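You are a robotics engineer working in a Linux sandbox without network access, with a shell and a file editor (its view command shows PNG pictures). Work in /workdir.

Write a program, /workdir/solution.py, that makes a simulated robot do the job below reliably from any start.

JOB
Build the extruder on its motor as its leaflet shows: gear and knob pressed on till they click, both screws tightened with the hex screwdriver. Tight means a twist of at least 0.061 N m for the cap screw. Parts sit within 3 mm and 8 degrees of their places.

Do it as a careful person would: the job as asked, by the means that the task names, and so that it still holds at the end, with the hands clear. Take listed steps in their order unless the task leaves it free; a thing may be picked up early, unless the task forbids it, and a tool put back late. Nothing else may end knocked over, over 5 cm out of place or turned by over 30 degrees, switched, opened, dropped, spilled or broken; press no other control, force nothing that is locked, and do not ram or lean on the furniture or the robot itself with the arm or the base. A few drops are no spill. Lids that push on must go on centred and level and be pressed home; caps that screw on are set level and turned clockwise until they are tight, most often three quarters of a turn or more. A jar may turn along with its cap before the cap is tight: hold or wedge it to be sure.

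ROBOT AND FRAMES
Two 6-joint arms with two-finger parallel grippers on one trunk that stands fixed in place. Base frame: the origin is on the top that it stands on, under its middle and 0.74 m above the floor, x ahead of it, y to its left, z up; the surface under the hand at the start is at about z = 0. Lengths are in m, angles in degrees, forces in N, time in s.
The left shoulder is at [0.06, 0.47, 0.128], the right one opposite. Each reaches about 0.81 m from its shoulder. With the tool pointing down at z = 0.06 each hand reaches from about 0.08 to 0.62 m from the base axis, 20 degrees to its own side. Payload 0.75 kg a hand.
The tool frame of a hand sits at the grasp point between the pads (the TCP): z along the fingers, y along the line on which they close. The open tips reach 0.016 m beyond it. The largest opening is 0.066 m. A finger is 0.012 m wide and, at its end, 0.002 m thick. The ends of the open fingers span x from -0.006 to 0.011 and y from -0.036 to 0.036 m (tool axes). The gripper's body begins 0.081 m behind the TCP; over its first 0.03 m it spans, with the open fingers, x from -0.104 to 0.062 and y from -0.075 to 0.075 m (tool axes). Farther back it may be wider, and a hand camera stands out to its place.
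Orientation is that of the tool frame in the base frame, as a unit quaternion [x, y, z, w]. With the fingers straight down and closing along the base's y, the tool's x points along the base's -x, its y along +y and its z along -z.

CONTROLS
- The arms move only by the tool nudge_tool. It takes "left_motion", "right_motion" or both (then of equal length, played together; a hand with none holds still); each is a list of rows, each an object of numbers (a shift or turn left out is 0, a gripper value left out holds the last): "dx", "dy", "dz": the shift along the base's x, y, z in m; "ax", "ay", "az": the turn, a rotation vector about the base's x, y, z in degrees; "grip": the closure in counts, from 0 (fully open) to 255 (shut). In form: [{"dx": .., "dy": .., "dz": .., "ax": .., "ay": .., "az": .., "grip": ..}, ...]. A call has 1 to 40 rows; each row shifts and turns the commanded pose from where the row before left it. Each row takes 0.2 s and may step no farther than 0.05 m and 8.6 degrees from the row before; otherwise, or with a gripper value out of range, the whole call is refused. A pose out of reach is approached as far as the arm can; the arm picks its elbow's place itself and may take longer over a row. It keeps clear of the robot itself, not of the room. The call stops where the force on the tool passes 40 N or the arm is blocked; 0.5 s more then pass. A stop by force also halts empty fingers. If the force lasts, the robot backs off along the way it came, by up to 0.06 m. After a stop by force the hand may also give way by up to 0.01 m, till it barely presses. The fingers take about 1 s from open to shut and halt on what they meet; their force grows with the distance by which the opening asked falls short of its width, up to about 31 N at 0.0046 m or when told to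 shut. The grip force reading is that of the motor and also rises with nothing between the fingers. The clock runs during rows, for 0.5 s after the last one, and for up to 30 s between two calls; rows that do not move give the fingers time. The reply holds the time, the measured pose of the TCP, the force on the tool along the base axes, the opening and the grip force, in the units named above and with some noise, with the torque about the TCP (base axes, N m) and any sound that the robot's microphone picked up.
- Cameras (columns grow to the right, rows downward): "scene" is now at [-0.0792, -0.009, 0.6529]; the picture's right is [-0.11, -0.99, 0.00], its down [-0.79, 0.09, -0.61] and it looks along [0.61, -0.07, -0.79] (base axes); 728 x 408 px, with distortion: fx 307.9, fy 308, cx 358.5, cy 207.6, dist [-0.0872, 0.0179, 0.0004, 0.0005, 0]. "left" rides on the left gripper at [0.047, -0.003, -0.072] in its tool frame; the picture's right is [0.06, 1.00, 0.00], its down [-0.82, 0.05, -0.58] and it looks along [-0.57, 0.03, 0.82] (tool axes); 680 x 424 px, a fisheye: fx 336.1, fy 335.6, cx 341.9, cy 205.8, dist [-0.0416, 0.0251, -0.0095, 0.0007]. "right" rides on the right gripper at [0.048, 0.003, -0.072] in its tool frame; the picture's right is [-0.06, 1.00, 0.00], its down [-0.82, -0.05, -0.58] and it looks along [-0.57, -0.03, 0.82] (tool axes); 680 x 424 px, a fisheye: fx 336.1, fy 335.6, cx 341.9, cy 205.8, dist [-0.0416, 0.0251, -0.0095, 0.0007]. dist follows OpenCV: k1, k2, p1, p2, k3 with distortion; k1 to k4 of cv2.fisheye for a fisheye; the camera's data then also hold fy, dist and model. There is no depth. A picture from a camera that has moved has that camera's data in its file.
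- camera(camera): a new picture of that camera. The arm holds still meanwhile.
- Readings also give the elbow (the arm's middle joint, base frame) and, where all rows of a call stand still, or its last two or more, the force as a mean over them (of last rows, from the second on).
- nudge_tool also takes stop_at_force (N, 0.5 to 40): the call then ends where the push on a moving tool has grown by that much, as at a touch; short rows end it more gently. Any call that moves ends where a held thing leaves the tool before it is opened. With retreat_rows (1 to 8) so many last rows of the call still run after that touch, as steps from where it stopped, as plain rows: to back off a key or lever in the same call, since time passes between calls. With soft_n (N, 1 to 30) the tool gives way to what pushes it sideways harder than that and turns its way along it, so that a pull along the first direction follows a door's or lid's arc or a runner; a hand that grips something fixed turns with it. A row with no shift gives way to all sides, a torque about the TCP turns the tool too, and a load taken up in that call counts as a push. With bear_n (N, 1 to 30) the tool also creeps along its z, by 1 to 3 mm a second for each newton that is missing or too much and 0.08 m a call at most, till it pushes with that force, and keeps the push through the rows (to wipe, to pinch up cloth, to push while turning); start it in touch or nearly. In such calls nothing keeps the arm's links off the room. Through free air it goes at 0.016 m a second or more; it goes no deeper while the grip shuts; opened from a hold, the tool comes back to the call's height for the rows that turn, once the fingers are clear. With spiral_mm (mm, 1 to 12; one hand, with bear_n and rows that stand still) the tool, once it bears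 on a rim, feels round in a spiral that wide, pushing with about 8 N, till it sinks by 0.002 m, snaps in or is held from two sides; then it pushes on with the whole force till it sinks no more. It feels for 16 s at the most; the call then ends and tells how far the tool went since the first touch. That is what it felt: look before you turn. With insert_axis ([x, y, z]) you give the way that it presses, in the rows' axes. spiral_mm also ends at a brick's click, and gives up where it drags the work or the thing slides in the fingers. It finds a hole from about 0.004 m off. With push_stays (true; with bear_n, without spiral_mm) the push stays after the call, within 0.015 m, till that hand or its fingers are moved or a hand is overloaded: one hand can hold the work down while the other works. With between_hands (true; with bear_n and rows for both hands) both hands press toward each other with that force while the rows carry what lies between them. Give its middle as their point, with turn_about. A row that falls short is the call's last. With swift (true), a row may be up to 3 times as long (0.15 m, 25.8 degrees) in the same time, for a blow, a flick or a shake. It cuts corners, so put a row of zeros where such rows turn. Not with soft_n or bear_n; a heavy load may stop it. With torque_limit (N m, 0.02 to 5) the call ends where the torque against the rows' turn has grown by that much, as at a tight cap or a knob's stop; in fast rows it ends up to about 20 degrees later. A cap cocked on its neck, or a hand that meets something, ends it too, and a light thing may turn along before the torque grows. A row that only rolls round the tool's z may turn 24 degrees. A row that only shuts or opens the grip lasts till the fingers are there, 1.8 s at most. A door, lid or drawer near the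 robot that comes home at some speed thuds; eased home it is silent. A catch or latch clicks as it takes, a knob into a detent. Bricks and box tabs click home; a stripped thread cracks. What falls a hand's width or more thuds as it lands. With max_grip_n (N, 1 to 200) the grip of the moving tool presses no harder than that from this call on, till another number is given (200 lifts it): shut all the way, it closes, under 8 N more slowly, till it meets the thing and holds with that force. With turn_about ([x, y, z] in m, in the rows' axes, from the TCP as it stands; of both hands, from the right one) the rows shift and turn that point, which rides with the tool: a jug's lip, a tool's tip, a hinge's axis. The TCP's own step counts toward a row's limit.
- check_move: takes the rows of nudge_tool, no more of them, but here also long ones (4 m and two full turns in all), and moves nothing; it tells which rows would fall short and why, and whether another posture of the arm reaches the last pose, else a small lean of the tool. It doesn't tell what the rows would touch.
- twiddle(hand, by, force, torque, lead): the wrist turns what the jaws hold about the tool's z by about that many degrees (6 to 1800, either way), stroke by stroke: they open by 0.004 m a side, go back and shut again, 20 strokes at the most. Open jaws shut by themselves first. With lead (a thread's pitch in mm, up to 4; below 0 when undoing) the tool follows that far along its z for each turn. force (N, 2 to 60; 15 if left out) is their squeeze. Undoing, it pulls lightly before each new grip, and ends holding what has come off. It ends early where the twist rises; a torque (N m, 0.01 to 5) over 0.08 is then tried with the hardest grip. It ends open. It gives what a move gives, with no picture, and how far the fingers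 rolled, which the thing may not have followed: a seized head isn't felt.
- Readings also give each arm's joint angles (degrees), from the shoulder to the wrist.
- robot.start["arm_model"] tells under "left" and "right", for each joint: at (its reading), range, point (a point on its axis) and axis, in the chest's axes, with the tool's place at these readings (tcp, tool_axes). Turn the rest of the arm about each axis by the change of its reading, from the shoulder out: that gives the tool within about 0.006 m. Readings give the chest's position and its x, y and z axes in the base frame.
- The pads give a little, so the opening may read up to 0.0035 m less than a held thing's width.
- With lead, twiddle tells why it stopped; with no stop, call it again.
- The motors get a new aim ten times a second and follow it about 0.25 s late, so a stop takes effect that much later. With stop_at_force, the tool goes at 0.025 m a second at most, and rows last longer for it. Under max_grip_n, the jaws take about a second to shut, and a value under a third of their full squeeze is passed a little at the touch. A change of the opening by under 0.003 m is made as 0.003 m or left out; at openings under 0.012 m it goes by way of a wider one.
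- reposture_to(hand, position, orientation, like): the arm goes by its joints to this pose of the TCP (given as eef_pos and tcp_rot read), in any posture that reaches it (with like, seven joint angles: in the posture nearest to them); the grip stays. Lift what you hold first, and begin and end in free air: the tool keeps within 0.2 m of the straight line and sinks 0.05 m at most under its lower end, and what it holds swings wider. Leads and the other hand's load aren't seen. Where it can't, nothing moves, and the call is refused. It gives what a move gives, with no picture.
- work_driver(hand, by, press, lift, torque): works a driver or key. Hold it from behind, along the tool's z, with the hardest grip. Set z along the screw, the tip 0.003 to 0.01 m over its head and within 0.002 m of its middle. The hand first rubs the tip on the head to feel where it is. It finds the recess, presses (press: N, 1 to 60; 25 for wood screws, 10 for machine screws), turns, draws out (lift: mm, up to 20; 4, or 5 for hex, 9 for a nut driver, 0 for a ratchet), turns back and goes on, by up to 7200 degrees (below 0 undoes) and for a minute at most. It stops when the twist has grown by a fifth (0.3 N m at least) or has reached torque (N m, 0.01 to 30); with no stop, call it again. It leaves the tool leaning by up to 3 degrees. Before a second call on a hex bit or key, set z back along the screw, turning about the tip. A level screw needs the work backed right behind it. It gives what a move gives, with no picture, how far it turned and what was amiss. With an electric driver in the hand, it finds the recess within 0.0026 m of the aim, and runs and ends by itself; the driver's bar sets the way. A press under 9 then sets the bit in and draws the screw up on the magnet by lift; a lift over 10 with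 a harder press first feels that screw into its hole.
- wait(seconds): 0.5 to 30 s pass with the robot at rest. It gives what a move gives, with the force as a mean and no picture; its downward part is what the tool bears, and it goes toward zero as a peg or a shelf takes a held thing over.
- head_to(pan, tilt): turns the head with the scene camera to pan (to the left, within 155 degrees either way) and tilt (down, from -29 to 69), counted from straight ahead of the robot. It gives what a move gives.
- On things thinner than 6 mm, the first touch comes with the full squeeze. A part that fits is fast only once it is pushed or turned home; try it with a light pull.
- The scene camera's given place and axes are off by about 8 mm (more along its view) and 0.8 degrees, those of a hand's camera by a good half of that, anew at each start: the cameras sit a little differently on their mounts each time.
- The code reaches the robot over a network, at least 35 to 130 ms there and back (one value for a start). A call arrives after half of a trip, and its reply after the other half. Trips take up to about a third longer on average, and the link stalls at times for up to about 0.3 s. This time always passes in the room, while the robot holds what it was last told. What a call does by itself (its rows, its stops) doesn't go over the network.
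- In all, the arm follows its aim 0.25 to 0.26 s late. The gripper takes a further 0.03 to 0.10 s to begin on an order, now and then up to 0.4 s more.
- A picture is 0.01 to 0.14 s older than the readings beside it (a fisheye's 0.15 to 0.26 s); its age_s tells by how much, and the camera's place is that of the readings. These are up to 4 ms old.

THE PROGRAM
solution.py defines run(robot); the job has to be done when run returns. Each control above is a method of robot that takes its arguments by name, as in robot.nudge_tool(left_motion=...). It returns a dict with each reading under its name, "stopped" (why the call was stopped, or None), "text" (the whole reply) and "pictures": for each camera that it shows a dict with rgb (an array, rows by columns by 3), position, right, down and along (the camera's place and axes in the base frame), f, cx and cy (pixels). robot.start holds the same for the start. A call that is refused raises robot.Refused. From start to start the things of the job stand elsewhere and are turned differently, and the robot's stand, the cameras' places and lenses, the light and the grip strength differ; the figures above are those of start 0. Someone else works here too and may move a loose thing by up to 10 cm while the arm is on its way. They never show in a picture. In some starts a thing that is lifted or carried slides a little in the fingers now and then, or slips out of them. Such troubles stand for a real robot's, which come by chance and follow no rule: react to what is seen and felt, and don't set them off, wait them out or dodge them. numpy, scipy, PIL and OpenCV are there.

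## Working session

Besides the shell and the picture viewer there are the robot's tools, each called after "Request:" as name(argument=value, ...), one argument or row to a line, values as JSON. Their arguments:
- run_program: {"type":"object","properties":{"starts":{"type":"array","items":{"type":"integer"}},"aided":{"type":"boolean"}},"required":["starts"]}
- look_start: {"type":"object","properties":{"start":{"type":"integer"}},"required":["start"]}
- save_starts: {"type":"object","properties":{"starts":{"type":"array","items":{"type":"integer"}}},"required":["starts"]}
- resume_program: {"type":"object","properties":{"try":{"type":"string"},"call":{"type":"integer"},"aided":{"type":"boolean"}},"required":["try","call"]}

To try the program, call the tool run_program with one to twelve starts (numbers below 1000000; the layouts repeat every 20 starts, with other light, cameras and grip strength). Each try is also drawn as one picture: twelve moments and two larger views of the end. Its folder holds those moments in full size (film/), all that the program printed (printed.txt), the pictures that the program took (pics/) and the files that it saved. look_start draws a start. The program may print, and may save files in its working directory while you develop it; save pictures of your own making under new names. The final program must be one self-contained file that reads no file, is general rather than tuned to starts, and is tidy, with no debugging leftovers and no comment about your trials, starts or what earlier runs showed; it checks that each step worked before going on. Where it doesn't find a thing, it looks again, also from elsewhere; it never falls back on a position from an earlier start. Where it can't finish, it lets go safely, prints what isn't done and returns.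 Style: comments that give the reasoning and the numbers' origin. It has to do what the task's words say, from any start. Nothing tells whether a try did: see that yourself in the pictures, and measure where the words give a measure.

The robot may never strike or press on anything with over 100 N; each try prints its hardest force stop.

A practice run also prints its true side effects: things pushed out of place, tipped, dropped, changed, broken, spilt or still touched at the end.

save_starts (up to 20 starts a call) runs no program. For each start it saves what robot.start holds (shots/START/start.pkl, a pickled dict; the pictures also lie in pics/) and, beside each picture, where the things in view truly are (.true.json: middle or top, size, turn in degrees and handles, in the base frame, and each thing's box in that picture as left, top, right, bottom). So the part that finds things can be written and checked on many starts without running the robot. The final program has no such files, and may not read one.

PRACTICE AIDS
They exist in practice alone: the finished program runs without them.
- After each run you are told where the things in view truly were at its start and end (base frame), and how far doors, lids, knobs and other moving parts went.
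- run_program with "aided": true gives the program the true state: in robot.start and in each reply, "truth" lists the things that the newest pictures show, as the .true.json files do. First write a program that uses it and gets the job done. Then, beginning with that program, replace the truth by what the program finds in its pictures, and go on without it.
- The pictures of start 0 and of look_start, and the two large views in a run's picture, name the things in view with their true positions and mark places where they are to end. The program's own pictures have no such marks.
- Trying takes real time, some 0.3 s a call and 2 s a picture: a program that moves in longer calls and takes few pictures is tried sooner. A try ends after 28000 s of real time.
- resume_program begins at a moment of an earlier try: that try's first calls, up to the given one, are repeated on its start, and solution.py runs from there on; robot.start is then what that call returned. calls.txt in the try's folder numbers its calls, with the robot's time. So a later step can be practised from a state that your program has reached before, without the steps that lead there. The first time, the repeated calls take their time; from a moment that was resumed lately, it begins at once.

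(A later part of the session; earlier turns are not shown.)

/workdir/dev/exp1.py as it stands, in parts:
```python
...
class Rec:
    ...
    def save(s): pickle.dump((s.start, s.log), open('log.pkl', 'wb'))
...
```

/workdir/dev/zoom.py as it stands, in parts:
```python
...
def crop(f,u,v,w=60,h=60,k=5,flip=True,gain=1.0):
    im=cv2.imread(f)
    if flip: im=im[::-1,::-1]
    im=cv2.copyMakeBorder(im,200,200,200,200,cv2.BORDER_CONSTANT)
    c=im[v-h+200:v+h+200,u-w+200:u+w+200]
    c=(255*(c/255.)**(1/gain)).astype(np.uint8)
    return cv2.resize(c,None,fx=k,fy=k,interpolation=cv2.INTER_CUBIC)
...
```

Request:
run_program(
  starts=[1114,1139,1144,1157,1160,1181,1203,1226,1248,1269,1291,1316],
)

```text
start 1114: the program ran to its end; ended at 1549 s after 1075 calls; force stops 0; side effects: none; picture: runs/051_start1114/film.png
truly, at the start (base frame, m): extruder body middle [0.111, -0.047, 0.011], turned 175.0 degrees; pivot bush middle [0.168, -0.043, 0.008], turned -167.0 degrees; tension lever middle [0.366, 0.018, 0.007], turned -56.0 degrees; idler bearing middle [0.399, -0.238, 0.004], turned 71.0 degrees; extruder cover middle [0.3, 0.117, 0.007], turned -80.0 degrees; pressure spring middle [0.416, -0.114, 0.005], turned 3.0 degrees; cap screw middle [0.345, -0.3, 0.022], turned 90.0 degrees; cap screw middle [0.345, -0.334, 0.022], turned 90.0 degrees; drive gear middle [0.271, -0.252, 0.007], turned 74.0 degrees; feed knob middle [0.112, -0.281, 0.007], turned -35.0 degrees; hex screwdriver middle [0.343, -0.381, 0.076], turned -90.0 degrees; spent cartridge middle [0.292, 0.235, 0.028], turned -78.0 degrees; extruder leaflet middle [0.567, -0.076, 0.133], turned -90.0 degrees; spring rest middle [0.245, -0.37, 0.003], turned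 -90.0 degrees; new cartridge middle [0.261, 0.333, 0.028], turned -155.0 degrees; fan hood middle [0.39, 0.33, 0.02], turned -96.0 degrees
truly, at the end (base frame, m): extruder body middle [0.29, -0.13, 0.071], turned -90.0 degrees; pivot bush middle [0.314, -0.154, 0.074], turned -178.0 degrees; tension lever middle [0.303, -0.126, 0.073], turned -90.0 degrees; idler bearing middle [0.29, -0.151, 0.075], turned -62.0 degrees; extruder cover middle [0.291, -0.13, 0.089], turned -90.0 degrees; pressure spring middle [0.295, -0.11, 0.071], turned -91.0 degrees; cap screw middle [0.267, -0.154, 0.073], turned 98.0 degrees; cap screw middle [0.267, -0.107, 0.073], turned -73.0 degrees; drive gear middle [0.29, -0.13, 0.074], turned 30.0 degrees; feed knob middle [0.29, -0.13, 0.095], turned -95.0 degrees; hex screwdriver middle [0.343, -0.38, 0.076], turned -90.0 degrees; new cartridge middle [0.261, 0.333, 0.028], turned -155.0 degrees; spent cartridge middle [0.292, 0.235, 0.028], turned -78.0 degrees; spring rest middle [0.245, -0.37, 0.003], turned -90.0 degrees; filter tub middle [0.28, 0.49, 0.033], turned -90.0 degrees; fan hood middle [0.39, 0.33, 0.02], turned -96.0 degrees
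Trying again to put in the lever: the lever slipped out of the fingers
Trying again to put in the lever: the lever slipped out of the fingers
Trying again to put in the lever: stopped in row 1 (right hand): the held thing left the tool; the commanded pose is now the measured one
The extruder is built.

start 1139: the program ran to its end; ended at 1365 s after 888 calls; force stops 0; side effects: none; picture: runs/051_start1139/film.png
truly, at the start (base frame, m): extruder body middle [0.11, 0.085, 0.011], turned -31.0 degrees; pivot bush middle [0.271, 0.179, 0.008], turned -16.0 degrees; tension lever middle [0.137, -0.205, 0.007], turned -26.0 degrees; idler bearing middle [0.412, -0.179, 0.004], turned -5.0 degrees; extruder cover middle [0.269, 0.03, 0.007], turned 95.0 degrees; pressure spring middle [0.174, -0.104, 0.005], turned -57.0 degrees; cap screw middle [0.345, -0.3, 0.022], turned 90.0 degrees; cap screw middle [0.345, -0.334, 0.022], turned 90.0 degrees; drive gear middle [0.417, -0.054, 0.007], turned -140.0 degrees; feed knob middle [0.249, -0.493, 0.007], turned -25.0 degrees; hex screwdriver middle [0.343, -0.381, 0.076], turned -90.0 degrees; spring rest middle [0.245, -0.37, 0.003], turned -90.0 degrees; spent cartridge middle [0.292, 0.236, 0.028], turned -78.0 degrees; extruder leaflet middle [0.563, -0.163, 0.133], turned -89.0 degrees; new cartridge middle [0.261, 0.333, 0.028], turned -155.0 degrees; fan hood middle [0.39, 0.33, 0.02], turned -96.0 degrees
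truly, at the end (base frame, m): extruder body middle [0.29, -0.13, 0.071], turned -90.0 degrees; pivot bush middle [0.314, -0.153, 0.074], turned -125.0 degrees; tension lever middle [0.304, -0.125, 0.073], turned -91.0 degrees; idler bearing middle [0.29, -0.151, 0.075], turned 53.0 degrees; extruder cover middle [0.29, -0.13, 0.089], turned -90.0 degrees; pressure spring middle [0.296, -0.109, 0.072], turned 90.0 degrees; cap screw middle [0.267, -0.153, 0.073], turned 49.0 degrees; cap screw middle [0.267, -0.106, 0.073], turned 109.0 degrees; drive gear middle [0.29, -0.13, 0.074], turned 53.0 degrees; feed knob middle [0.29, -0.13, 0.095], turned -10.0 degrees; hex screwdriver middle [0.344, -0.378, 0.076], turned -90.0 degrees; new cartridge middle [0.261, 0.333, 0.028], turned -155.0 degrees; spent cartridge middle [0.292, 0.236, 0.028], turned -78.0 degrees; spring rest middle [0.245, -0.37, 0.003], turned -90.0 degrees; filter tub middle [0.28, 0.49, 0.033], turned -90.0 degrees; fan hood middle [0.39, 0.33, 0.02], turned -96.0 degrees
The extruder is built.

start 1144: the program ran to its end; ended at 1294 s after 888 calls; force stops 0; side effects: none; picture: runs/051_start1144/film.png
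truly, at the start (base frame, m): extruder body middle [0.324, 0.141, 0.011], turned 174.0 degrees; pivot bush middle [0.074, -0.127, 0.008], turned 9.0 degrees; tension lever middle [0.39, 0.006, 0.007], turned -40.0 degrees; idler bearing middle [0.134, -0.334, 0.004], turned 63.0 degrees; extruder cover middle [0.152, 0.146, 0.007], turned 110.0 degrees; pressure spring middle [0.177, -0.295, 0.005], turned 156.0 degrees; cap screw middle [0.345, -0.2, 0.022], turned 90.0 degrees; cap screw middle [0.345, -0.234, 0.022], turned 90.0 degrees; drive gear middle [0.194, 0.081, 0.007], turned 159.0 degrees; feed knob middle [0.065, -0.239, 0.007], turned 37.0 degrees; hex screwdriver middle [0.343, -0.281, 0.076], turned -90.0 degrees; spent cartridge middle [0.292, 0.336, 0.028], turned -78.0 degrees; spring rest middle [0.245, -0.27, 0.003], turned -90.0 degrees; extruder leaflet middle [0.555, 0.049, 0.133], turned -88.0 degrees; new cartridge middle [0.261, 0.433, 0.028], turned -155.0 degrees; fan hood middle [0.39, 0.43, 0.02], turned -96.0 degrees
truly, at the end (base frame, m): extruder body middle [0.29, -0.03, 0.071], turned -90.0 degrees; tension lever middle [0.304, -0.025, 0.073], turned -89.0 degrees; idler bearing middle [0.291, -0.051, 0.075], turned 110.0 degrees; extruder cover middle [0.29, -0.03, 0.089], turned -90.0 degrees; cap screw middle [0.267, -0.053, 0.073], turned 94.0 degrees; cap screw middle [0.267, -0.006, 0.073], turned -7.0 degrees; feed knob middle [0.29, -0.03, 0.095], turned -9.0 degrees; hex screwdriver middle [0.347, -0.278, 0.076], turned -90.0 degrees; spent cartridge middle [0.292, 0.336, 0.028], turned -78.0 degrees; new cartridge middle [0.261, 0.433, 0.028], turned -155.0 degrees; spring rest middle [0.245, -0.27, 0.003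], turned -90.0 degrees; fan hood middle [0.39, 0.43, 0.02], turned -96.0 degrees; filter tub middle [0.28, 0.59, 0.033], turned -90.0 degrees
The extruder is built.

start 1157: the program ran to its end; ended at 1506 s after 949 calls; force stops 0; side effects: none; picture: runs/051_start1157/film.png
truly, at the start (base frame, m): extruder body middle [0.318, 0.055, 0.011], turned -11.0 degrees; pivot bush middle [0.414, -0.203, 0.008], turned 170.0 degrees; tension lever middle [0.098, 0.054, 0.007], turned 69.0 degrees; idler bearing middle [0.252, -0.248, 0.004], turned -175.0 degrees; extruder cover middle [0.161, -0.124, 0.007], turned 27.0 degrees; pressure spring middle [0.183, -0.189, 0.005], turned 71.0 degrees; cap screw middle [0.345, -0.25, 0.022], turned 90.0 degrees; cap screw middle [0.345, -0.284, 0.022], turned 90.0 degrees; drive gear middle [0.364, -0.077, 0.007], turned -120.0 degrees; feed knob middle [0.23, -0.2, 0.007], turned 71.0 degrees; hex screwdriver middle [0.343, -0.331, 0.076], turned -90.0 degrees; new cartridge middle [0.261, 0.383, 0.028], turned -155.0 degrees; filter tub middle [0.28, 0.54, 0.033], turned -90.0 degrees; fan hood middle [0.39, 0.38, 0.02], turned -96.0 degrees; spring rest middle [0.245, -0.32, 0.003], turned -90.0 degrees; spent cartridge middle [0.292, 0.285, 0.028], turned -78.0 degrees
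truly, at the end (base frame, m): extruder body middle [0.29, -0.08, 0.071], turned -90.0 degrees; pivot bush middle [0.313, -0.104, 0.074], turned 127.0 degrees; tension lever middle [0.302, -0.076, 0.073], turned -89.0 degrees; idler bearing middle [0.29, -0.101, 0.075], turned -157.0 degrees; extruder cover middle [0.29, -0.081, 0.089], turned -90.0 degrees; pressure spring middle [0.294, -0.059, 0.072], turned 91.0 degrees; cap screw middle [0.267, -0.103, 0.073], turned 94.0 degrees; cap screw middle [0.267, -0.056, 0.073], turned 125.0 degrees; feed knob middle [0.29, -0.08, 0.095], turned -14.0 degrees; hex screwdriver middle [0.347, -0.329, 0.076], turned -90.0 degrees; new cartridge middle [0.261, 0.383, 0.028], turned -155.0 degrees; spent cartridge middle [0.292, 0.285, 0.028], turned -78.0 degrees; spring rest middle [0.245, -0.32, 0.003], turned -90.0 degrees; fan hood middle [0.39, 0.38, 0.02], turned -96.0 degrees; filter tub middle [0.28, 0.54, 0.033], turned -90.0 degrees
The extruder is built.

start 1160: the program ran to its end; ended at 1537 s after 1000 calls; force stops 0; side effects: none; picture: runs/051_start1160/film.png
truly, at the start (base frame, m): extruder body middle [0.194, 0.198, 0.011], turned 122.0 degrees; pivot bush middle [0.176, -0.125, 0.008], turned -98.0 degrees; tension lever middle [0.178, -0.06, 0.007], turned 172.0 degrees; idler bearing middle [0.347, -0.175, 0.004], turned 35.0 degrees; extruder cover middle [0.258, 0.056, 0.007], turned -93.0 degrees; pressure spring middle [0.293, -0.184, 0.005], turned 12.0 degrees; cap screw middle [0.345, -0.25, 0.022], turned 90.0 degrees; cap screw middle [0.345, -0.284, 0.022], turned 90.0 degrees; drive gear middle [0.194, 0.001, 0.007], turned -158.0 degrees; feed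 knob middle [0.307, -0.401, 0.007], turned 174.0 degrees; hex screwdriver middle [0.343, -0.331, 0.076], turned -90.0 degrees; extruder leaflet middle [0.508, 0.002, 0.133], turned -94.0 degrees; spent cartridge middle [0.292, 0.285, 0.028], turned -78.0 degrees; spring rest middle [0.245, -0.32, 0.003], turned -90.0 degrees; fan hood middle [0.39, 0.38, 0.02], turned -96.0 degrees; new cartridge middle [0.261, 0.383, 0.028], turned -155.0 degrees
truly, at the end (base frame, m): extruder body middle [0.29, -0.08, 0.071], turned -91.0 degrees; pivot bush middle [0.313, -0.103, 0.074], turned -136.0 degrees; tension lever middle [0.303, -0.074, 0.073], turned -91.0 degrees; idler bearing middle [0.289, -0.1, 0.075], turned 76.0 degrees; extruder cover middle [0.29, -0.08, 0.089], turned -91.0 degrees; pressure spring middle [0.295, -0.059, 0.072], turned 89.0 degrees; cap screw middle [0.267, -0.104, 0.073], turned 72.0 degrees; cap screw middle [0.267, -0.057, 0.073], turned -132.0 degrees; drive gear middle [0.29, -0.08, 0.074], turned 158.0 degrees; feed knob middle [0.29, -0.08, 0.095], turned -96.0 degrees; hex screwdriver middle [0.347, -0.329, 0.076], turned -90.0 degrees; new cartridge middle [0.261, 0.383, 0.028], turned -155.0 degrees; spent cartridge middle [0.292, 0.285, 0.028], turned -78.0 degrees; spring rest middle [0.245, -0.32, 0.003], turned -90.0 degrees; fan hood middle [0.39, 0.38, 0.02], turned -96.0 degrees; filter tub middle [0.28, 0.54, 0.033], turned -90.0 degrees
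The extruder is built.

start 1181: the program ran to its end; ended at 1424 s after 909 calls; force stops 0; side effects: none; picture: runs/051_start1181/film.png
truly, at the start (base frame, m): extruder body middle [0.41, 0.085, 0.011], turned 72.0 degrees; pivot bush middle [0.303, -0.2, 0.008], turned -126.0 degrees; tension lever middle [0.491, 0.241, 0.007], turned 89.0 degrees; idler bearing middle [0.397, -0.172, 0.004], turned 57.0 degrees; extruder cover middle [0.108, 0.062, 0.007], turned 148.0 degrees; pressure spring middle [0.346, -0.383, 0.005], turned 66.0 degrees; cap screw middle [0.395, -0.25, 0.022], turned 90.0 degrees; cap screw middle [0.395, -0.284, 0.022], turned 90.0 degrees; drive gear middle [0.479, -0.006, 0.007], turned 169.0 degrees; feed knob middle [0.453, -0.207, 0.007], turned -131.0 degrees; spent cartridge middle [0.342, 0.286, 0.028], turned -78.0 degrees; hex screwdriver middle [0.393, -0.331, 0.076], turned -90.0 degrees; new cartridge middle [0.311, 0.383, 0.028], turned -155.0 degrees; extruder leaflet middle [0.618, -0.042, 0.133], turned -92.0 degrees; spring rest middle [0.295, -0.32, 0.003], turned -90.0 degrees; fan hood middle [0.44, 0.38, 0.02], turned -96.0 degrees
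truly, at the end (base frame, m): extruder body middle [0.34, -0.08, 0.071], turned -90.0 degrees; pivot bush middle [0.364, -0.103, 0.074], turned -130.0 degrees; tension lever middle [0.353, -0.076, 0.073], turned -88.0 degrees; idler bearing middle [0.34, -0.102, 0.075], turned 42.0 degrees; extruder cover middle [0.341, -0.08, 0.089], turned -90.0 degrees; pressure spring middle [0.344, -0.059, 0.071], turned -90.0 degrees; cap screw middle [0.317, -0.103, 0.073], turned 68.0 degrees; cap screw middle [0.317, -0.056, 0.073], turned -96.0 degrees; drive gear middle [0.34, -0.08, 0.074], turned -83.0 degrees; feed knob middle [0.34, -0.08, 0.095], turned 169.0 degrees; hex screwdriver middle [0.393, -0.33, 0.076], turned -90.0 degrees; new cartridge middle [0.311, 0.383, 0.028], turned -155.0 degrees; spent cartridge middle [0.342, 0.286, 0.028], turned -78.0 degrees; spring rest middle [0.295, -0.32, 0.003], turned -90.0 degrees; fan hood middle [0.44, 0.38, 0.02], turned -96.0 degrees; filter tub middle [0.33, 0.54, 0.033], turned -90.0 degrees
Trying again to put in the body: the body has turned in the fingers
The extruder is built.

start 1203: the program ran to its end; ended at 1951 s after 1211 calls; force stops 0; side effects: none; picture: runs/051_start1203/film.png
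truly, at the start (base frame, m): extruder body middle [0.446, 0.072, 0.011], turned 121.0 degrees; pivot bush middle [0.457, -0.104, 0.008], turned 7.0 degrees; tension lever middle [0.358, 0.242, 0.007], turned -79.0 degrees; idler bearing middle [0.459, -0.162, 0.004], turned 175.0 degrees; extruder cover middle [0.451, 0.371, 0.007], turned -153.0 degrees; pressure spring middle [0.376, 0.172, 0.005], turned -122.0 degrees; cap screw middle [0.395, -0.1, 0.022], turned 90.0 degrees; cap screw middle [0.395, -0.134, 0.022], turned 90.0 degrees; drive gear middle [0.448, 0.199, 0.007], turned -101.0 degrees; feed knob middle [0.275, -0.116, 0.007], turned -11.0 degrees; spent cartridge middle [0.342, 0.436, 0.028], turned -78.0 degrees; hex screwdriver middle [0.393, -0.181, 0.076], turned -90.0 degrees; fan hood middle [0.44, 0.53, 0.02], turned -96.0 degrees; new cartridge middle [0.311, 0.533, 0.028], turned -155.0 degrees; spring rest middle [0.295, -0.17, 0.003], turned -90.0 degrees; filter tub middle [0.33, 0.69, 0.033], turned -90.0 degrees
truly, at the end (base frame, m): extruder body middle [0.34, 0.07, 0.071], turned -90.0 degrees; tension lever middle [0.353, 0.075, 0.073], turned -88.0 degrees; idler bearing middle [0.341, 0.048, 0.075], turned -58.0 degrees; extruder cover middle [0.34, 0.07, 0.089], turned -90.0 degrees; cap screw middle [0.316, 0.047, 0.073], turned -168.0 degrees; cap screw middle [0.316, 0.094, 0.073], turned -169.0 degrees; feed knob middle [0.34, 0.07, 0.095], turned 66.0 degrees; hex screwdriver middle [0.394, -0.178, 0.076], turned -90.0 degrees; spent cartridge middle [0.342, 0.436, 0.028], turned -78.0 degrees; spring rest middle [0.295, -0.17, 0.003], turned -90.0 degrees; new cartridge middle [0.311, 0.533, 0.028], turned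 -155.0 degrees; fan hood middle [0.44, 0.53, 0.02], turned -96.0 degrees
Trying again to tighten a screw: the driver has shifted too far in the fingers
The extruder is built.

start 1226: the program ran to its end; ended at 1682 s after 1087 calls; force stops 0; side effects: none; picture: runs/051_start1226/film.png
truly, at the start (base frame, m): extruder body middle [0.271, 0.151, 0.011], turned -93.0 degrees; pivot bush middle [0.21, -0.183, 0.008], turned -41.0 degrees; tension lever middle [0.137, 0.203, 0.007], turned 122.0 degrees; idler bearing middle [0.363, -0.08, 0.004], turned -64.0 degrees; extruder cover middle [0.468, 0.233, 0.007], turned 152.0 degrees; pressure spring middle [0.379, 0.034, 0.005], turned -168.0 degrees; cap screw middle [0.345, -0.15, 0.022], turned 90.0 degrees; cap screw middle [0.345, -0.184, 0.022], turned 90.0 degrees; drive gear middle [0.238, 0.009, 0.007], turned 7.0 degrees; feed knob middle [0.181, -0.059, 0.007], turned -99.0 degrees; hex screwdriver middle [0.343, -0.231, 0.076], turned -90.0 degrees; extruder leaflet middle [0.538, -0.104, 0.133], turned -92.0 degrees; spring rest middle [0.245, -0.22, 0.003], turned -90.0 degrees; spent cartridge middle [0.292, 0.385, 0.028], turned -78.0 degrees; new cartridge middle [0.261, 0.483, 0.028], turned -155.0 degrees; fan hood middle [0.39, 0.48, 0.02], turned -96.0 degrees
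truly, at the end (base frame, m): extruder body middle [0.29, 0.02, 0.071], turned -89.0 degrees; tension lever middle [0.303, 0.024, 0.073], turned -87.0 degrees; idler bearing middle [0.291, -0.002, 0.075], turned 1.0 degrees; extruder cover middle [0.29, 0.019, 0.089], turned -90.0 degrees; cap screw middle [0.267, -0.004, 0.073], turned 17.0 degrees; cap screw middle [0.267, 0.043, 0.073], turned -152.0 degrees; feed knob middle [0.29, 0.02, 0.095], turned -83.0 degrees; hex screwdriver middle [0.343, -0.228, 0.076], turned -90.0 degrees; spent cartridge middle [0.292, 0.385, 0.028], turned -78.0 degrees; new cartridge middle [0.261, 0.483, 0.028], turned -155.0 degrees; spring rest middle [0.245, -0.22, 0.003], turned -90.0 degrees; fan hood middle [0.39, 0.48, 0.02], turned -96.0 degrees; filter tub middle [0.28, 0.64, 0.033], turned -90.0 degrees
The extruder is built.

start 1248: the program ran to its end; ended at 1538 s after 1018 calls; force stops 0; side effects: none; picture: runs/051_start1248/film.png
truly, at the start (base frame, m): extruder body middle [0.218, 0.022, 0.011], turned -35.0 degrees; pivot bush middle [0.404, 0.287, 0.008], turned -161.0 degrees; tension lever middle [0.322, 0.117, 0.007], turned 80.0 degrees; idler bearing middle [0.379, 0.143, 0.004], turned 75.0 degrees; extruder cover middle [0.42, -0.107, 0.007], turned -138.0 degrees; pressure spring middle [0.444, 0.005, 0.005], turned 142.0 degrees; cap screw middle [0.395, -0.2, 0.022], turned 90.0 degrees; cap screw middle [0.395, -0.234, 0.022], turned 90.0 degrees; drive gear middle [0.32, -0.368, 0.007], turned 82.0 degrees; feed knob middle [0.386, 0.051, 0.007], turned -10.0 degrees; hex screwdriver middle [0.393, -0.281, 0.076], turned -90.0 degrees; spring rest middle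 [0.295, -0.27, 0.003], turned -90.0 degrees; extruder leaflet middle [0.582, -0.02, 0.133], turned -91.0 degrees; spent cartridge middle [0.342, 0.336, 0.028], turned -78.0 degrees; new cartridge middle [0.311, 0.433, 0.028], turned -155.0 degrees; fan hood middle [0.44, 0.43, 0.02], turned -96.0 degrees
truly, at the end (base frame, m): extruder body middle [0.34, -0.03, 0.071], turned -89.0 degrees; tension lever middle [0.354, -0.026, 0.073], turned -90.0 degrees; idler bearing middle [0.34, -0.051, 0.075], turned 88.0 degrees; extruder cover middle [0.34, -0.03, 0.089], turned -90.0 degrees; cap screw middle [0.317, -0.053, 0.073], turned 82.0 degrees; cap screw middle [0.317, -0.006, 0.073], turned 162.0 degrees; feed knob middle [0.34, -0.03, 0.095], turned 51.0 degrees; hex screwdriver middle [0.397, -0.278, 0.076], turned -90.0 degrees; spent cartridge middle [0.342, 0.336, 0.028], turned -78.0 degrees; new cartridge middle [0.311, 0.433, 0.028], turned -155.0 degrees; spring rest middle [0.295, -0.27, 0.003], turned -90.0 degrees; fan hood middle [0.44, 0.43, 0.02], turned -96.0 degrees; filter tub middle [0.33, 0.59, 0.033], turned -90.0 degrees
The extruder is built.

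start 1269: the program ran to its end; ended at 2122 s after 1287 calls; force stops 0; side effects: none; picture: runs/051_start1269/film.png
truly, at the start (base frame, m): extruder body middle [0.342, 0.231, 0.011], turned 127.0 degrees; pivot bush middle [0.423, 0.093, 0.008], turned 20.0 degrees; tension lever middle [0.213, 0.133, 0.007], turned -31.0 degrees; idler bearing middle [0.447, 0.011, 0.004], turned 24.0 degrees; extruder cover middle [0.348, 0.332, 0.007], turned -29.0 degrees; pressure spring middle [0.335, -0.089, 0.005], turned 57.0 degrees; cap screw middle [0.395, -0.1, 0.022], turned 90.0 degrees; cap screw middle [0.395, -0.134, 0.022], turned 90.0 degrees; drive gear middle [0.401, -0.252, 0.007], turned 77.0 degrees; feed knob middle [0.216, 0.009, 0.007], turned -139.0 degrees; hex screwdriver middle [0.393, -0.181, 0.076], turned -90.0 degrees; spring rest middle [0.295, -0.17, 0.003], turned -90.0 degrees; spent cartridge middle [0.342, 0.435, 0.028], turned -78.0 degrees; extruder leaflet middle [0.619, 0.19, 0.133], turned -92.0 degrees; new cartridge middle [0.311, 0.533, 0.028], turned -155.0 degrees; fan hood middle [0.44, 0.53, 0.02], turned -96.0 degrees
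truly, at the end (base frame, m): extruder body middle [0.34, 0.07, 0.071], turned -90.0 degrees; tension lever middle [0.353, 0.075, 0.073], turned -90.0 degrees; idler bearing middle [0.339, 0.049, 0.075], turned 9.0 degrees; extruder cover middle [0.341, 0.069, 0.089], turned -90.0 degrees; cap screw middle [0.317, 0.047, 0.073], turned 156.0 degrees; cap screw middle [0.317, 0.094, 0.073], turned 156.0 degrees; feed knob middle [0.34, 0.07, 0.095], turned -20.0 degrees; hex screwdriver middle [0.392, -0.178, 0.076], turned -90.0 degrees; spent cartridge middle [0.342, 0.435, 0.028], turned -78.0 degrees; spring rest middle [0.295, -0.17, 0.003], turned -90.0 degrees; new cartridge middle [0.311, 0.533, 0.028], turned -155.0 degrees; fan hood middle [0.44, 0.53, 0.02], turned -96.0 degrees
Trying again to put in the screw: the screw has turned in the fingers
Trying again to put in the screw: the screw has turned too far in the fingers
The extruder is built.

start 1291: the program ran to its end; ended at 1757 s after 1144 calls; force stops 0; side effects: none; picture: runs/051_start1291/film.png
truly, at the start (base frame, m): extruder body middle [0.169, -0.063, 0.011], turned -103.0 degrees; pivot bush middle [0.343, -0.123, 0.008], turned -158.0 degrees; tension lever middle [0.139, 0.142, 0.007], turned -79.0 degrees; idler bearing middle [0.283, -0.082, 0.004], turned 89.0 degrees; extruder cover middle [0.276, 0.179, 0.007], turned -6.0 degrees; pressure spring middle [0.17, -0.149, 0.005], turned -116.0 degrees; cap screw middle [0.345, -0.15, 0.022], turned 90.0 degrees; cap screw middle [0.345, -0.184, 0.022], turned 90.0 degrees; drive gear middle [0.22, -0.138, 0.007], turned 159.0 degrees; feed knob middle [0.393, 0.058, 0.007], turned -149.0 degrees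; hex screwdriver middle [0.343, -0.231, 0.076], turned -90.0 degrees; spring rest middle [0.245, -0.22, 0.003], turned -90.0 degrees; extruder leaflet middle [0.55, 0.101, 0.133], turned -86.0 degrees; spent cartridge middle [0.292, 0.385, 0.028], turned -78.0 degrees; new cartridge middle [0.261, 0.483, 0.028], turned -155.0 degrees; fan hood middle [0.39, 0.48, 0.02], turned -96.0 degrees
truly, at the end (base frame, m): extruder body middle [0.29, 0.02, 0.071], turned -90.0 degrees; tension lever middle [0.304, 0.025, 0.073], turned -90.0 degrees; idler bearing middle [0.291, 0.0, 0.075], turned 58.0 degrees; extruder cover middle [0.29, 0.019, 0.089], turned -90.0 degrees; cap screw middle [0.267, -0.004, 0.073], turned 140.0 degrees; cap screw middle [0.267, 0.043, 0.073], turned 176.0 degrees; feed knob middle [0.29, 0.02, 0.095], turned -28.0 degrees; hex screwdriver middle [0.347, -0.231, 0.076], turned -90.0 degrees; spent cartridge middle [0.292, 0.385, 0.028], turned -78.0 degrees; new cartridge middle [0.261, 0.483, 0.028], turned -155.0 degrees; spring rest middle [0.245, -0.22, 0.003], turned -90.0 degrees; fan hood middle [0.39, 0.48, 0.02], turned -96.0 degrees; filter tub middle [0.28, 0.64, 0.033], turned -90.0 degrees
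Trying again to put in the body: the body is not where it was
The extruder is built.

start 1316: the program ran to its end; ended at 1592 s after 1027 calls; force stops 0; side effects: none; picture: runs/051_start1316/film.png
truly, at the start (base frame, m): extruder body middle [0.193, 0.199, 0.011], turned 64.0 degrees; pivot bush middle [0.103, 0.271, 0.008], turned 129.0 degrees; tension lever middle [0.324, 0.145, 0.007], turned -145.0 degrees; idler bearing middle [0.429, -0.168, 0.004], turned -120.0 degrees; extruder cover middle [0.311, 0.282, 0.007], turned 143.0 degrees; pressure spring middle [0.307, -0.093, 0.005], turned 48.0 degrees; cap screw middle [0.345, -0.15, 0.022], turned 90.0 degrees; cap screw middle [0.345, -0.184, 0.022], turned 90.0 degrees; drive gear middle [0.433, -0.05, 0.007], turned -96.0 degrees; feed knob middle [0.101, 0.052, 0.007], turned -160.0 degrees; hex screwdriver middle [0.343, -0.231, 0.076], turned -90.0 degrees; spent cartridge middle [0.292, 0.385, 0.028], turned -78.0 degrees; extruder leaflet middle [0.572, 0.01, 0.133], turned -89.0 degrees; spring rest middle [0.245, -0.22, 0.003], turned -90.0 degrees; fan hood middle [0.39, 0.48, 0.02], turned -96.0 degrees; new cartridge middle [0.261, 0.483, 0.028], turned -155.0 degrees
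truly, at the end (base frame, m): extruder body middle [0.29, 0.02, 0.071], turned -90.0 degrees; tension lever middle [0.303, 0.025, 0.073], turned -89.0 degrees; idler bearing middle [0.29, -0.001, 0.075], turned 46.0 degrees; extruder cover middle [0.29, 0.02, 0.089], turned -90.0 degrees; cap screw middle [0.267, -0.003, 0.073], turned 38.0 degrees; cap screw middle [0.267, 0.043, 0.073], turned -155.0 degrees; feed knob middle [0.29, 0.02, 0.095], turned -114.0 degrees; hex screwdriver middle [0.348, -0.231, 0.076], turned -90.0 degrees; spent cartridge middle [0.292, 0.385, 0.028], turned -78.0 degrees; new cartridge middle [0.261, 0.483, 0.028], turned -155.0 degrees; spring rest middle [0.245, -0.22, 0.003], turned -90.0 degrees; fan hood middle [0.39, 0.48, 0.02], turned -96.0 degrees; filter tub middle [0.28, 0.64, 0.033], turned -90.0 degrees
Trying again to put in the lever: the lever is not where it was
The extruder is built.
```

```bash
cd /workdir; cat /tmp/chk.py; ls runs | grep 051; ls runs/051_start1144 | head; ls runs/051_start1144/pics | wc -l
```

```text
import glob,os,json,sys
import numpy as np, cv2
from PIL import Image, ImageDraw
runs=sorted(glob.glob('runs/046_start*'))
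W=Image.new('RGB',(4*320,3*320))
for i,r in enumerate(runs):
    ps=sorted((int(os.path.basename(p).split('_')[0]),os.path.basename(p)[:-4]) for p in glob.glob(r+'/pics/*.png'))
    sc=[k for k,(n,p) in enumerate(ps) if p.endswith('scene')]
    print(r,[ps[k][0] for k in sc])
    # the longest gap between scene pictures holds the cover and the screws
    gaps=[(ps[b][0]-ps[a][0],a) for a,b in zip(sc,sc[1:])]
    k=max(gaps)[1]
    while ps[k][1].endswith('scene') or ps[k][0]-max(ps[s][0] for s in sc if s<=k)<20: k-=1
    p=ps[k][1]
    im=Image.open(f'{r}/pics/{p}.png')
    a=np.array(im).astype(int)
    red=(a[...,0]>110)&(a[...,0]>1.8*a[...,1])&(a[...,0]>1.8*a[...,2])
    red[330:]=0; red[:,:200]=0; red[:,480:]=0
    ys,xs=np.nonzero(red)
    cx,cy=(int(np.median(xs)),int(np.median(ys))) if len(xs) else (340,160)
    c=im.crop((cx-100,cy-100,cx+100,cy+100)).resize((320,320),Image.LANCZOS)
    ImageDraw.Draw(c).text((3,3),r[-3:]+' '+p,fill=(255,255,0))
    W.paste(c,((i%4)*320,(i//4)*320))
W.save('dev/a.png')
051_start1114
051_start1139
051_start1144
051_start1157
051_start1160
051_start1181
051_start1203
051_start1226
051_start1248
051_start1269
051_start1291
051_start1316
calls.txt
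film
film.png
pics
printed.txt
solution.py
278
```

```bash
cd /workdir; for d in runs/051_*; do echo "== $d"; grep -i -o -E "click[a-z]*|thud[a-z]*|crack[a-z]*" $d/calls.txt | sort | uniq -c | tr '\n' ' '; echo; done; head -5 runs/051_start1144/calls.txt; grep -n work_driver runs/051_start1144/calls.txt | cut -c1-400
```

```text
== runs/051_start1114

== runs/051_start1139

== runs/051_start1144

== runs/051_start1157

== runs/051_start1160

== runs/051_start1181

== runs/051_start1203

== runs/051_start1226

== runs/051_start1248

== runs/051_start1269

== runs/051_start1291

== runs/051_start1316

1 2.6 s nudge_tool
2 4.8 s nudge_tool
3 5.9 s head_to
4 7.0 s wait
5 7.0 s camera
```

```bash
cd /workdir; sed -e 's/046_start/051_start/' -e "s/r\[-3:\]/r[-4:]/" /tmp/chk.py > /tmp/chk51.py; python3 /tmp/chk51.py; cmp solution.py runs/051_start1144/solution.py && echo same; cp solution.py dev/final_051.py
```

```text
runs/051_start1114 [0, 6, 53, 118, 175, 211, 238, 309, 350, 415, 466, 1075]
runs/051_start1139 [0, 6, 53, 120, 175, 225, 276, 350, 393, 887]
runs/051_start1144 [0, 6, 52, 113, 169, 221, 284, 353, 397, 880]
runs/051_start1157 [0, 6, 52, 113, 174, 259, 302, 305, 376, 379, 463, 946]
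runs/051_start1160 [0, 6, 53, 158, 222, 277, 340, 416, 485, 988]
runs/051_start1181 [0, 6, 52, 159, 219, 272, 353, 416, 459, 909]
runs/051_start1203 [0, 6, 53, 119, 184, 233, 279, 354, 462, 1171]
runs/051_start1226 [0, 6, 53, 115, 174, 229, 292, 367, 407, 1046]
runs/051_start1248 [0, 6, 52, 115, 134, 216, 268, 351, 420, 529, 995]
runs/051_start1269 [0, 6, 53, 120, 194, 244, 333, 422, 489, 1282]
runs/051_start1291 [0, 6, 53, 129, 195, 249, 346, 421, 476, 1137]
runs/051_start1316 [0, 6, 53, 120, 181, 248, 297, 362, 370, 420, 1029]
same
```

View /workdir/dev/a.png

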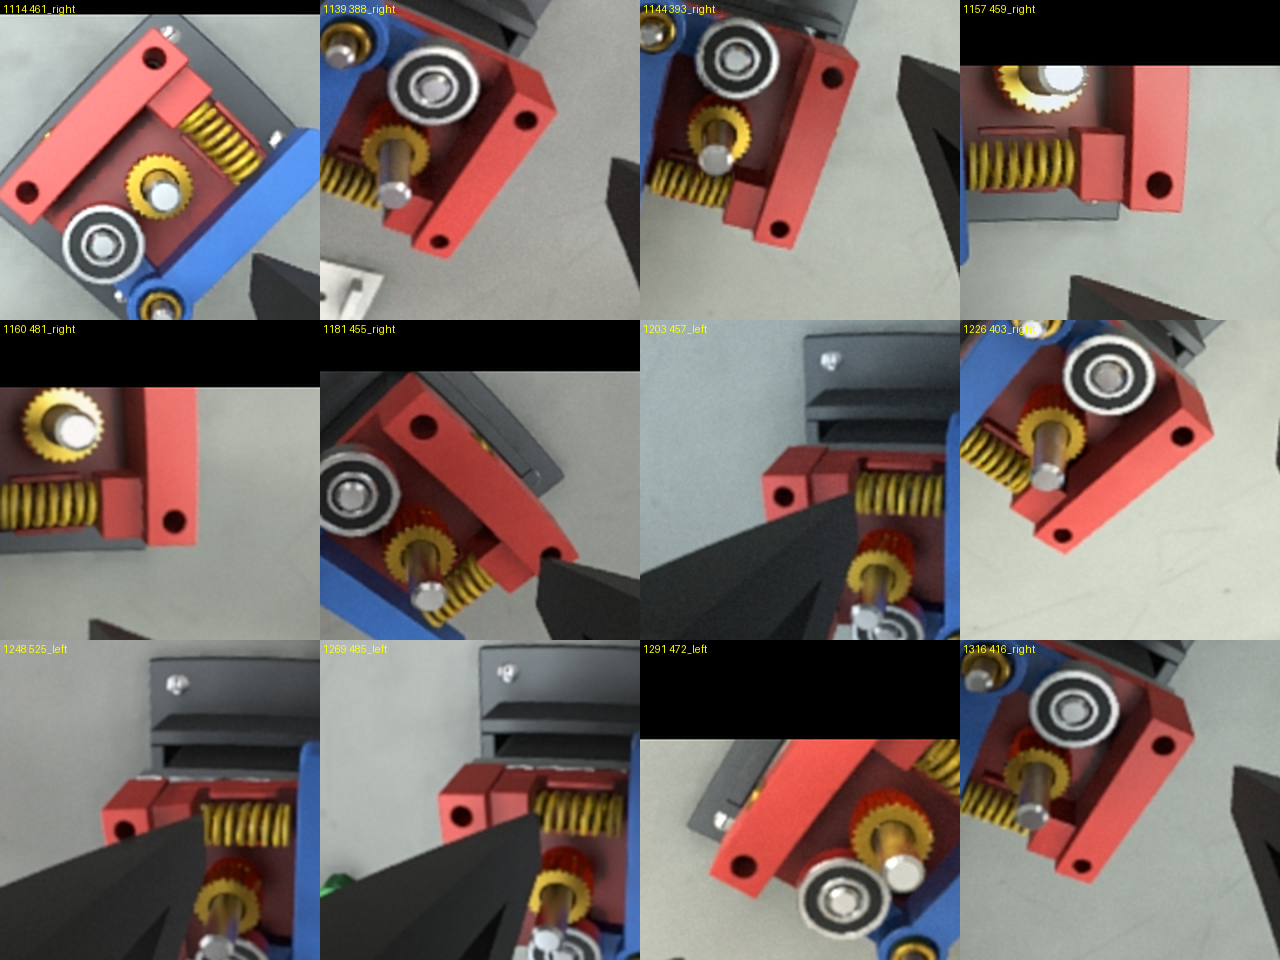

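```bash
cd /workdir; python3 - <<'E'
from PIL import Image, ImageDraw
L=[('1144','393_right'),('1203','457_left'),('1226','403_right'),('1248','525_left'),('1269','485_left'),('1291','472_left'),('1316','416_right')]
W=Image.new('RGB',(4*360,2*360))
for i,(s,p) in enumerate(L):
    im=Image.open(f'runs/051_start{s}/pics/{p}.png').crop((150,0,550,400)).resize((360,360),Image.LANCZOS)
    ImageDraw.Draw(im).text((3,3),s+' '+p,fill=(255,255,0))
    W.paste(im,((i%4)*360,(i//4)*360))
W.save('dev/a.png')
E
grep -n -i -E "truth|open\(|pickle|np\.load|imread|imwrite|\.save\(|debug|TODO|trial|start [0-9]|earlier run|LAST *=" solution.py | head; grep -n "^import\|^from\|print(" solution.py; sed -n 1,40p solution.py
```

```text
1306:            first, last = (arm.joints_at(frame, at) for at in ends)
12:from collections import namedtuple
13:from contextlib import suppress
14:from copy import copy
15:from functools import partial
16:from itertools import chain, combinations, product
18:import cv2
19:import numpy as np
20:from scipy import ndimage
21:from scipy.spatial import ConvexHull, cKDTree
22:from scipy.spatial.transform import Rotation
2282:                print(f'Trying again to {name}: {setback}')
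2303:        print('The extruder is built.')
2305:        print(f'Giving up: {reason}. Not done: {", ".join(name for name, _ in steps)}.')
"""Builds the filament extruder on its motor as the leaflet shows: body, bush, lever, spring, gear
(pressed till it clicks), bearing, cover, two screws (tightened with the hex screwdriver) and knob
(pressed till it clicks).

The arms' readings are several millimetres and degrees off, while the parts fit within one. So
nothing is done by the readings alone: the head's picture only tells where to look, and the hands'
cameras then fit models of the things to their edges. One Kalman filter takes in all those fits, and
so learns where the things are, how the part lies in the fingers, and how the joints err. Each step
checks its result by sight, feel or sound, and is tried again from the state that it finds.
"""

from collections import namedtuple
from contextlib import suppress
from copy import copy
from functools import partial
from itertools import chain, combinations, product

import cv2
import numpy as np
from scipy import ndimage
from scipy.spatial import ConvexHull, cKDTree
from scipy.spatial.transform import Rotation

# Lengths are in mm and angles in degrees throughout; only the calls to the robot use metres.
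# A pose is a 4 x 4 matrix that takes points from a thing's own frame into its parent's.


class Setback(Exception):
    """A step went wrong in a way that another try may mend."""


class Unfinished(Exception):
    """The job can't go on."""


def turn(vector):
    """Rotation matrix of a rotation vector in degrees."""
    return cv2.Rodrigues(np.radians(np.asarray(vector, float)))[0]
```

View /workdir/dev/a.png

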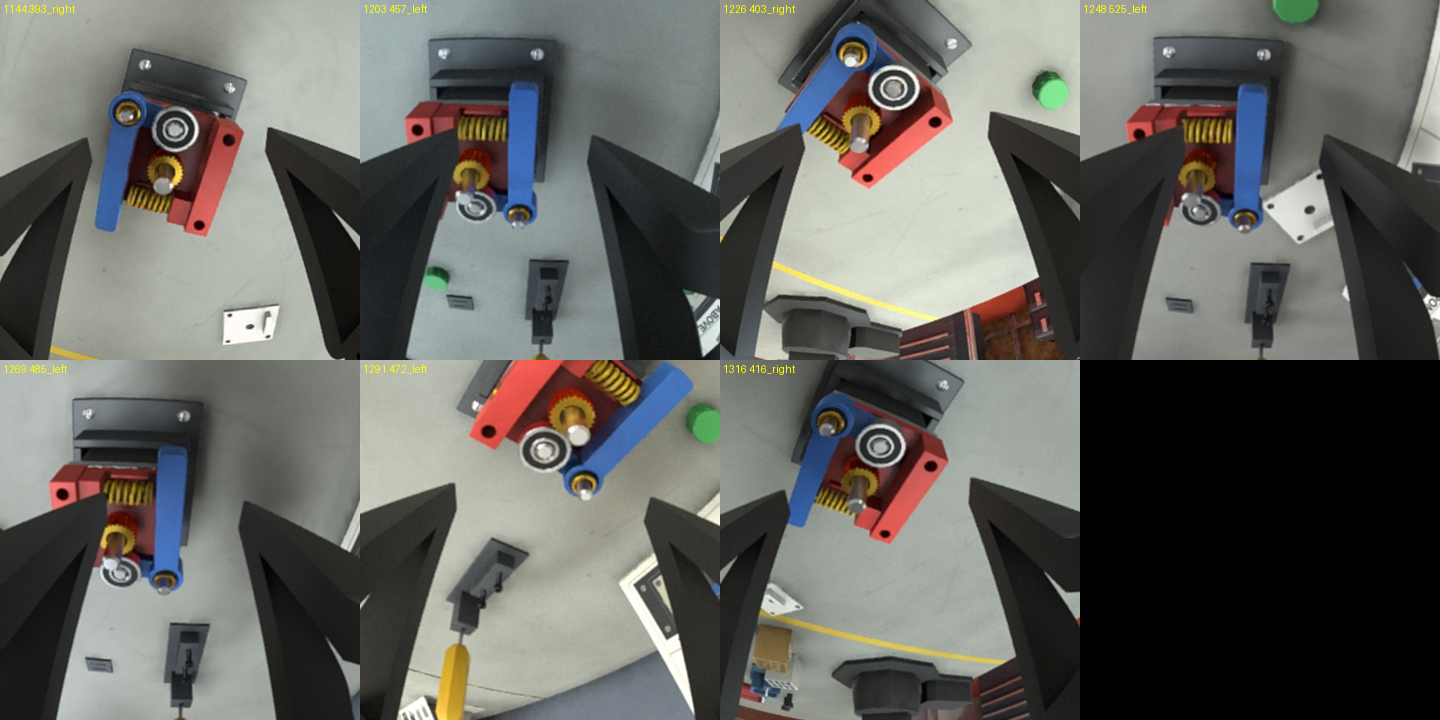

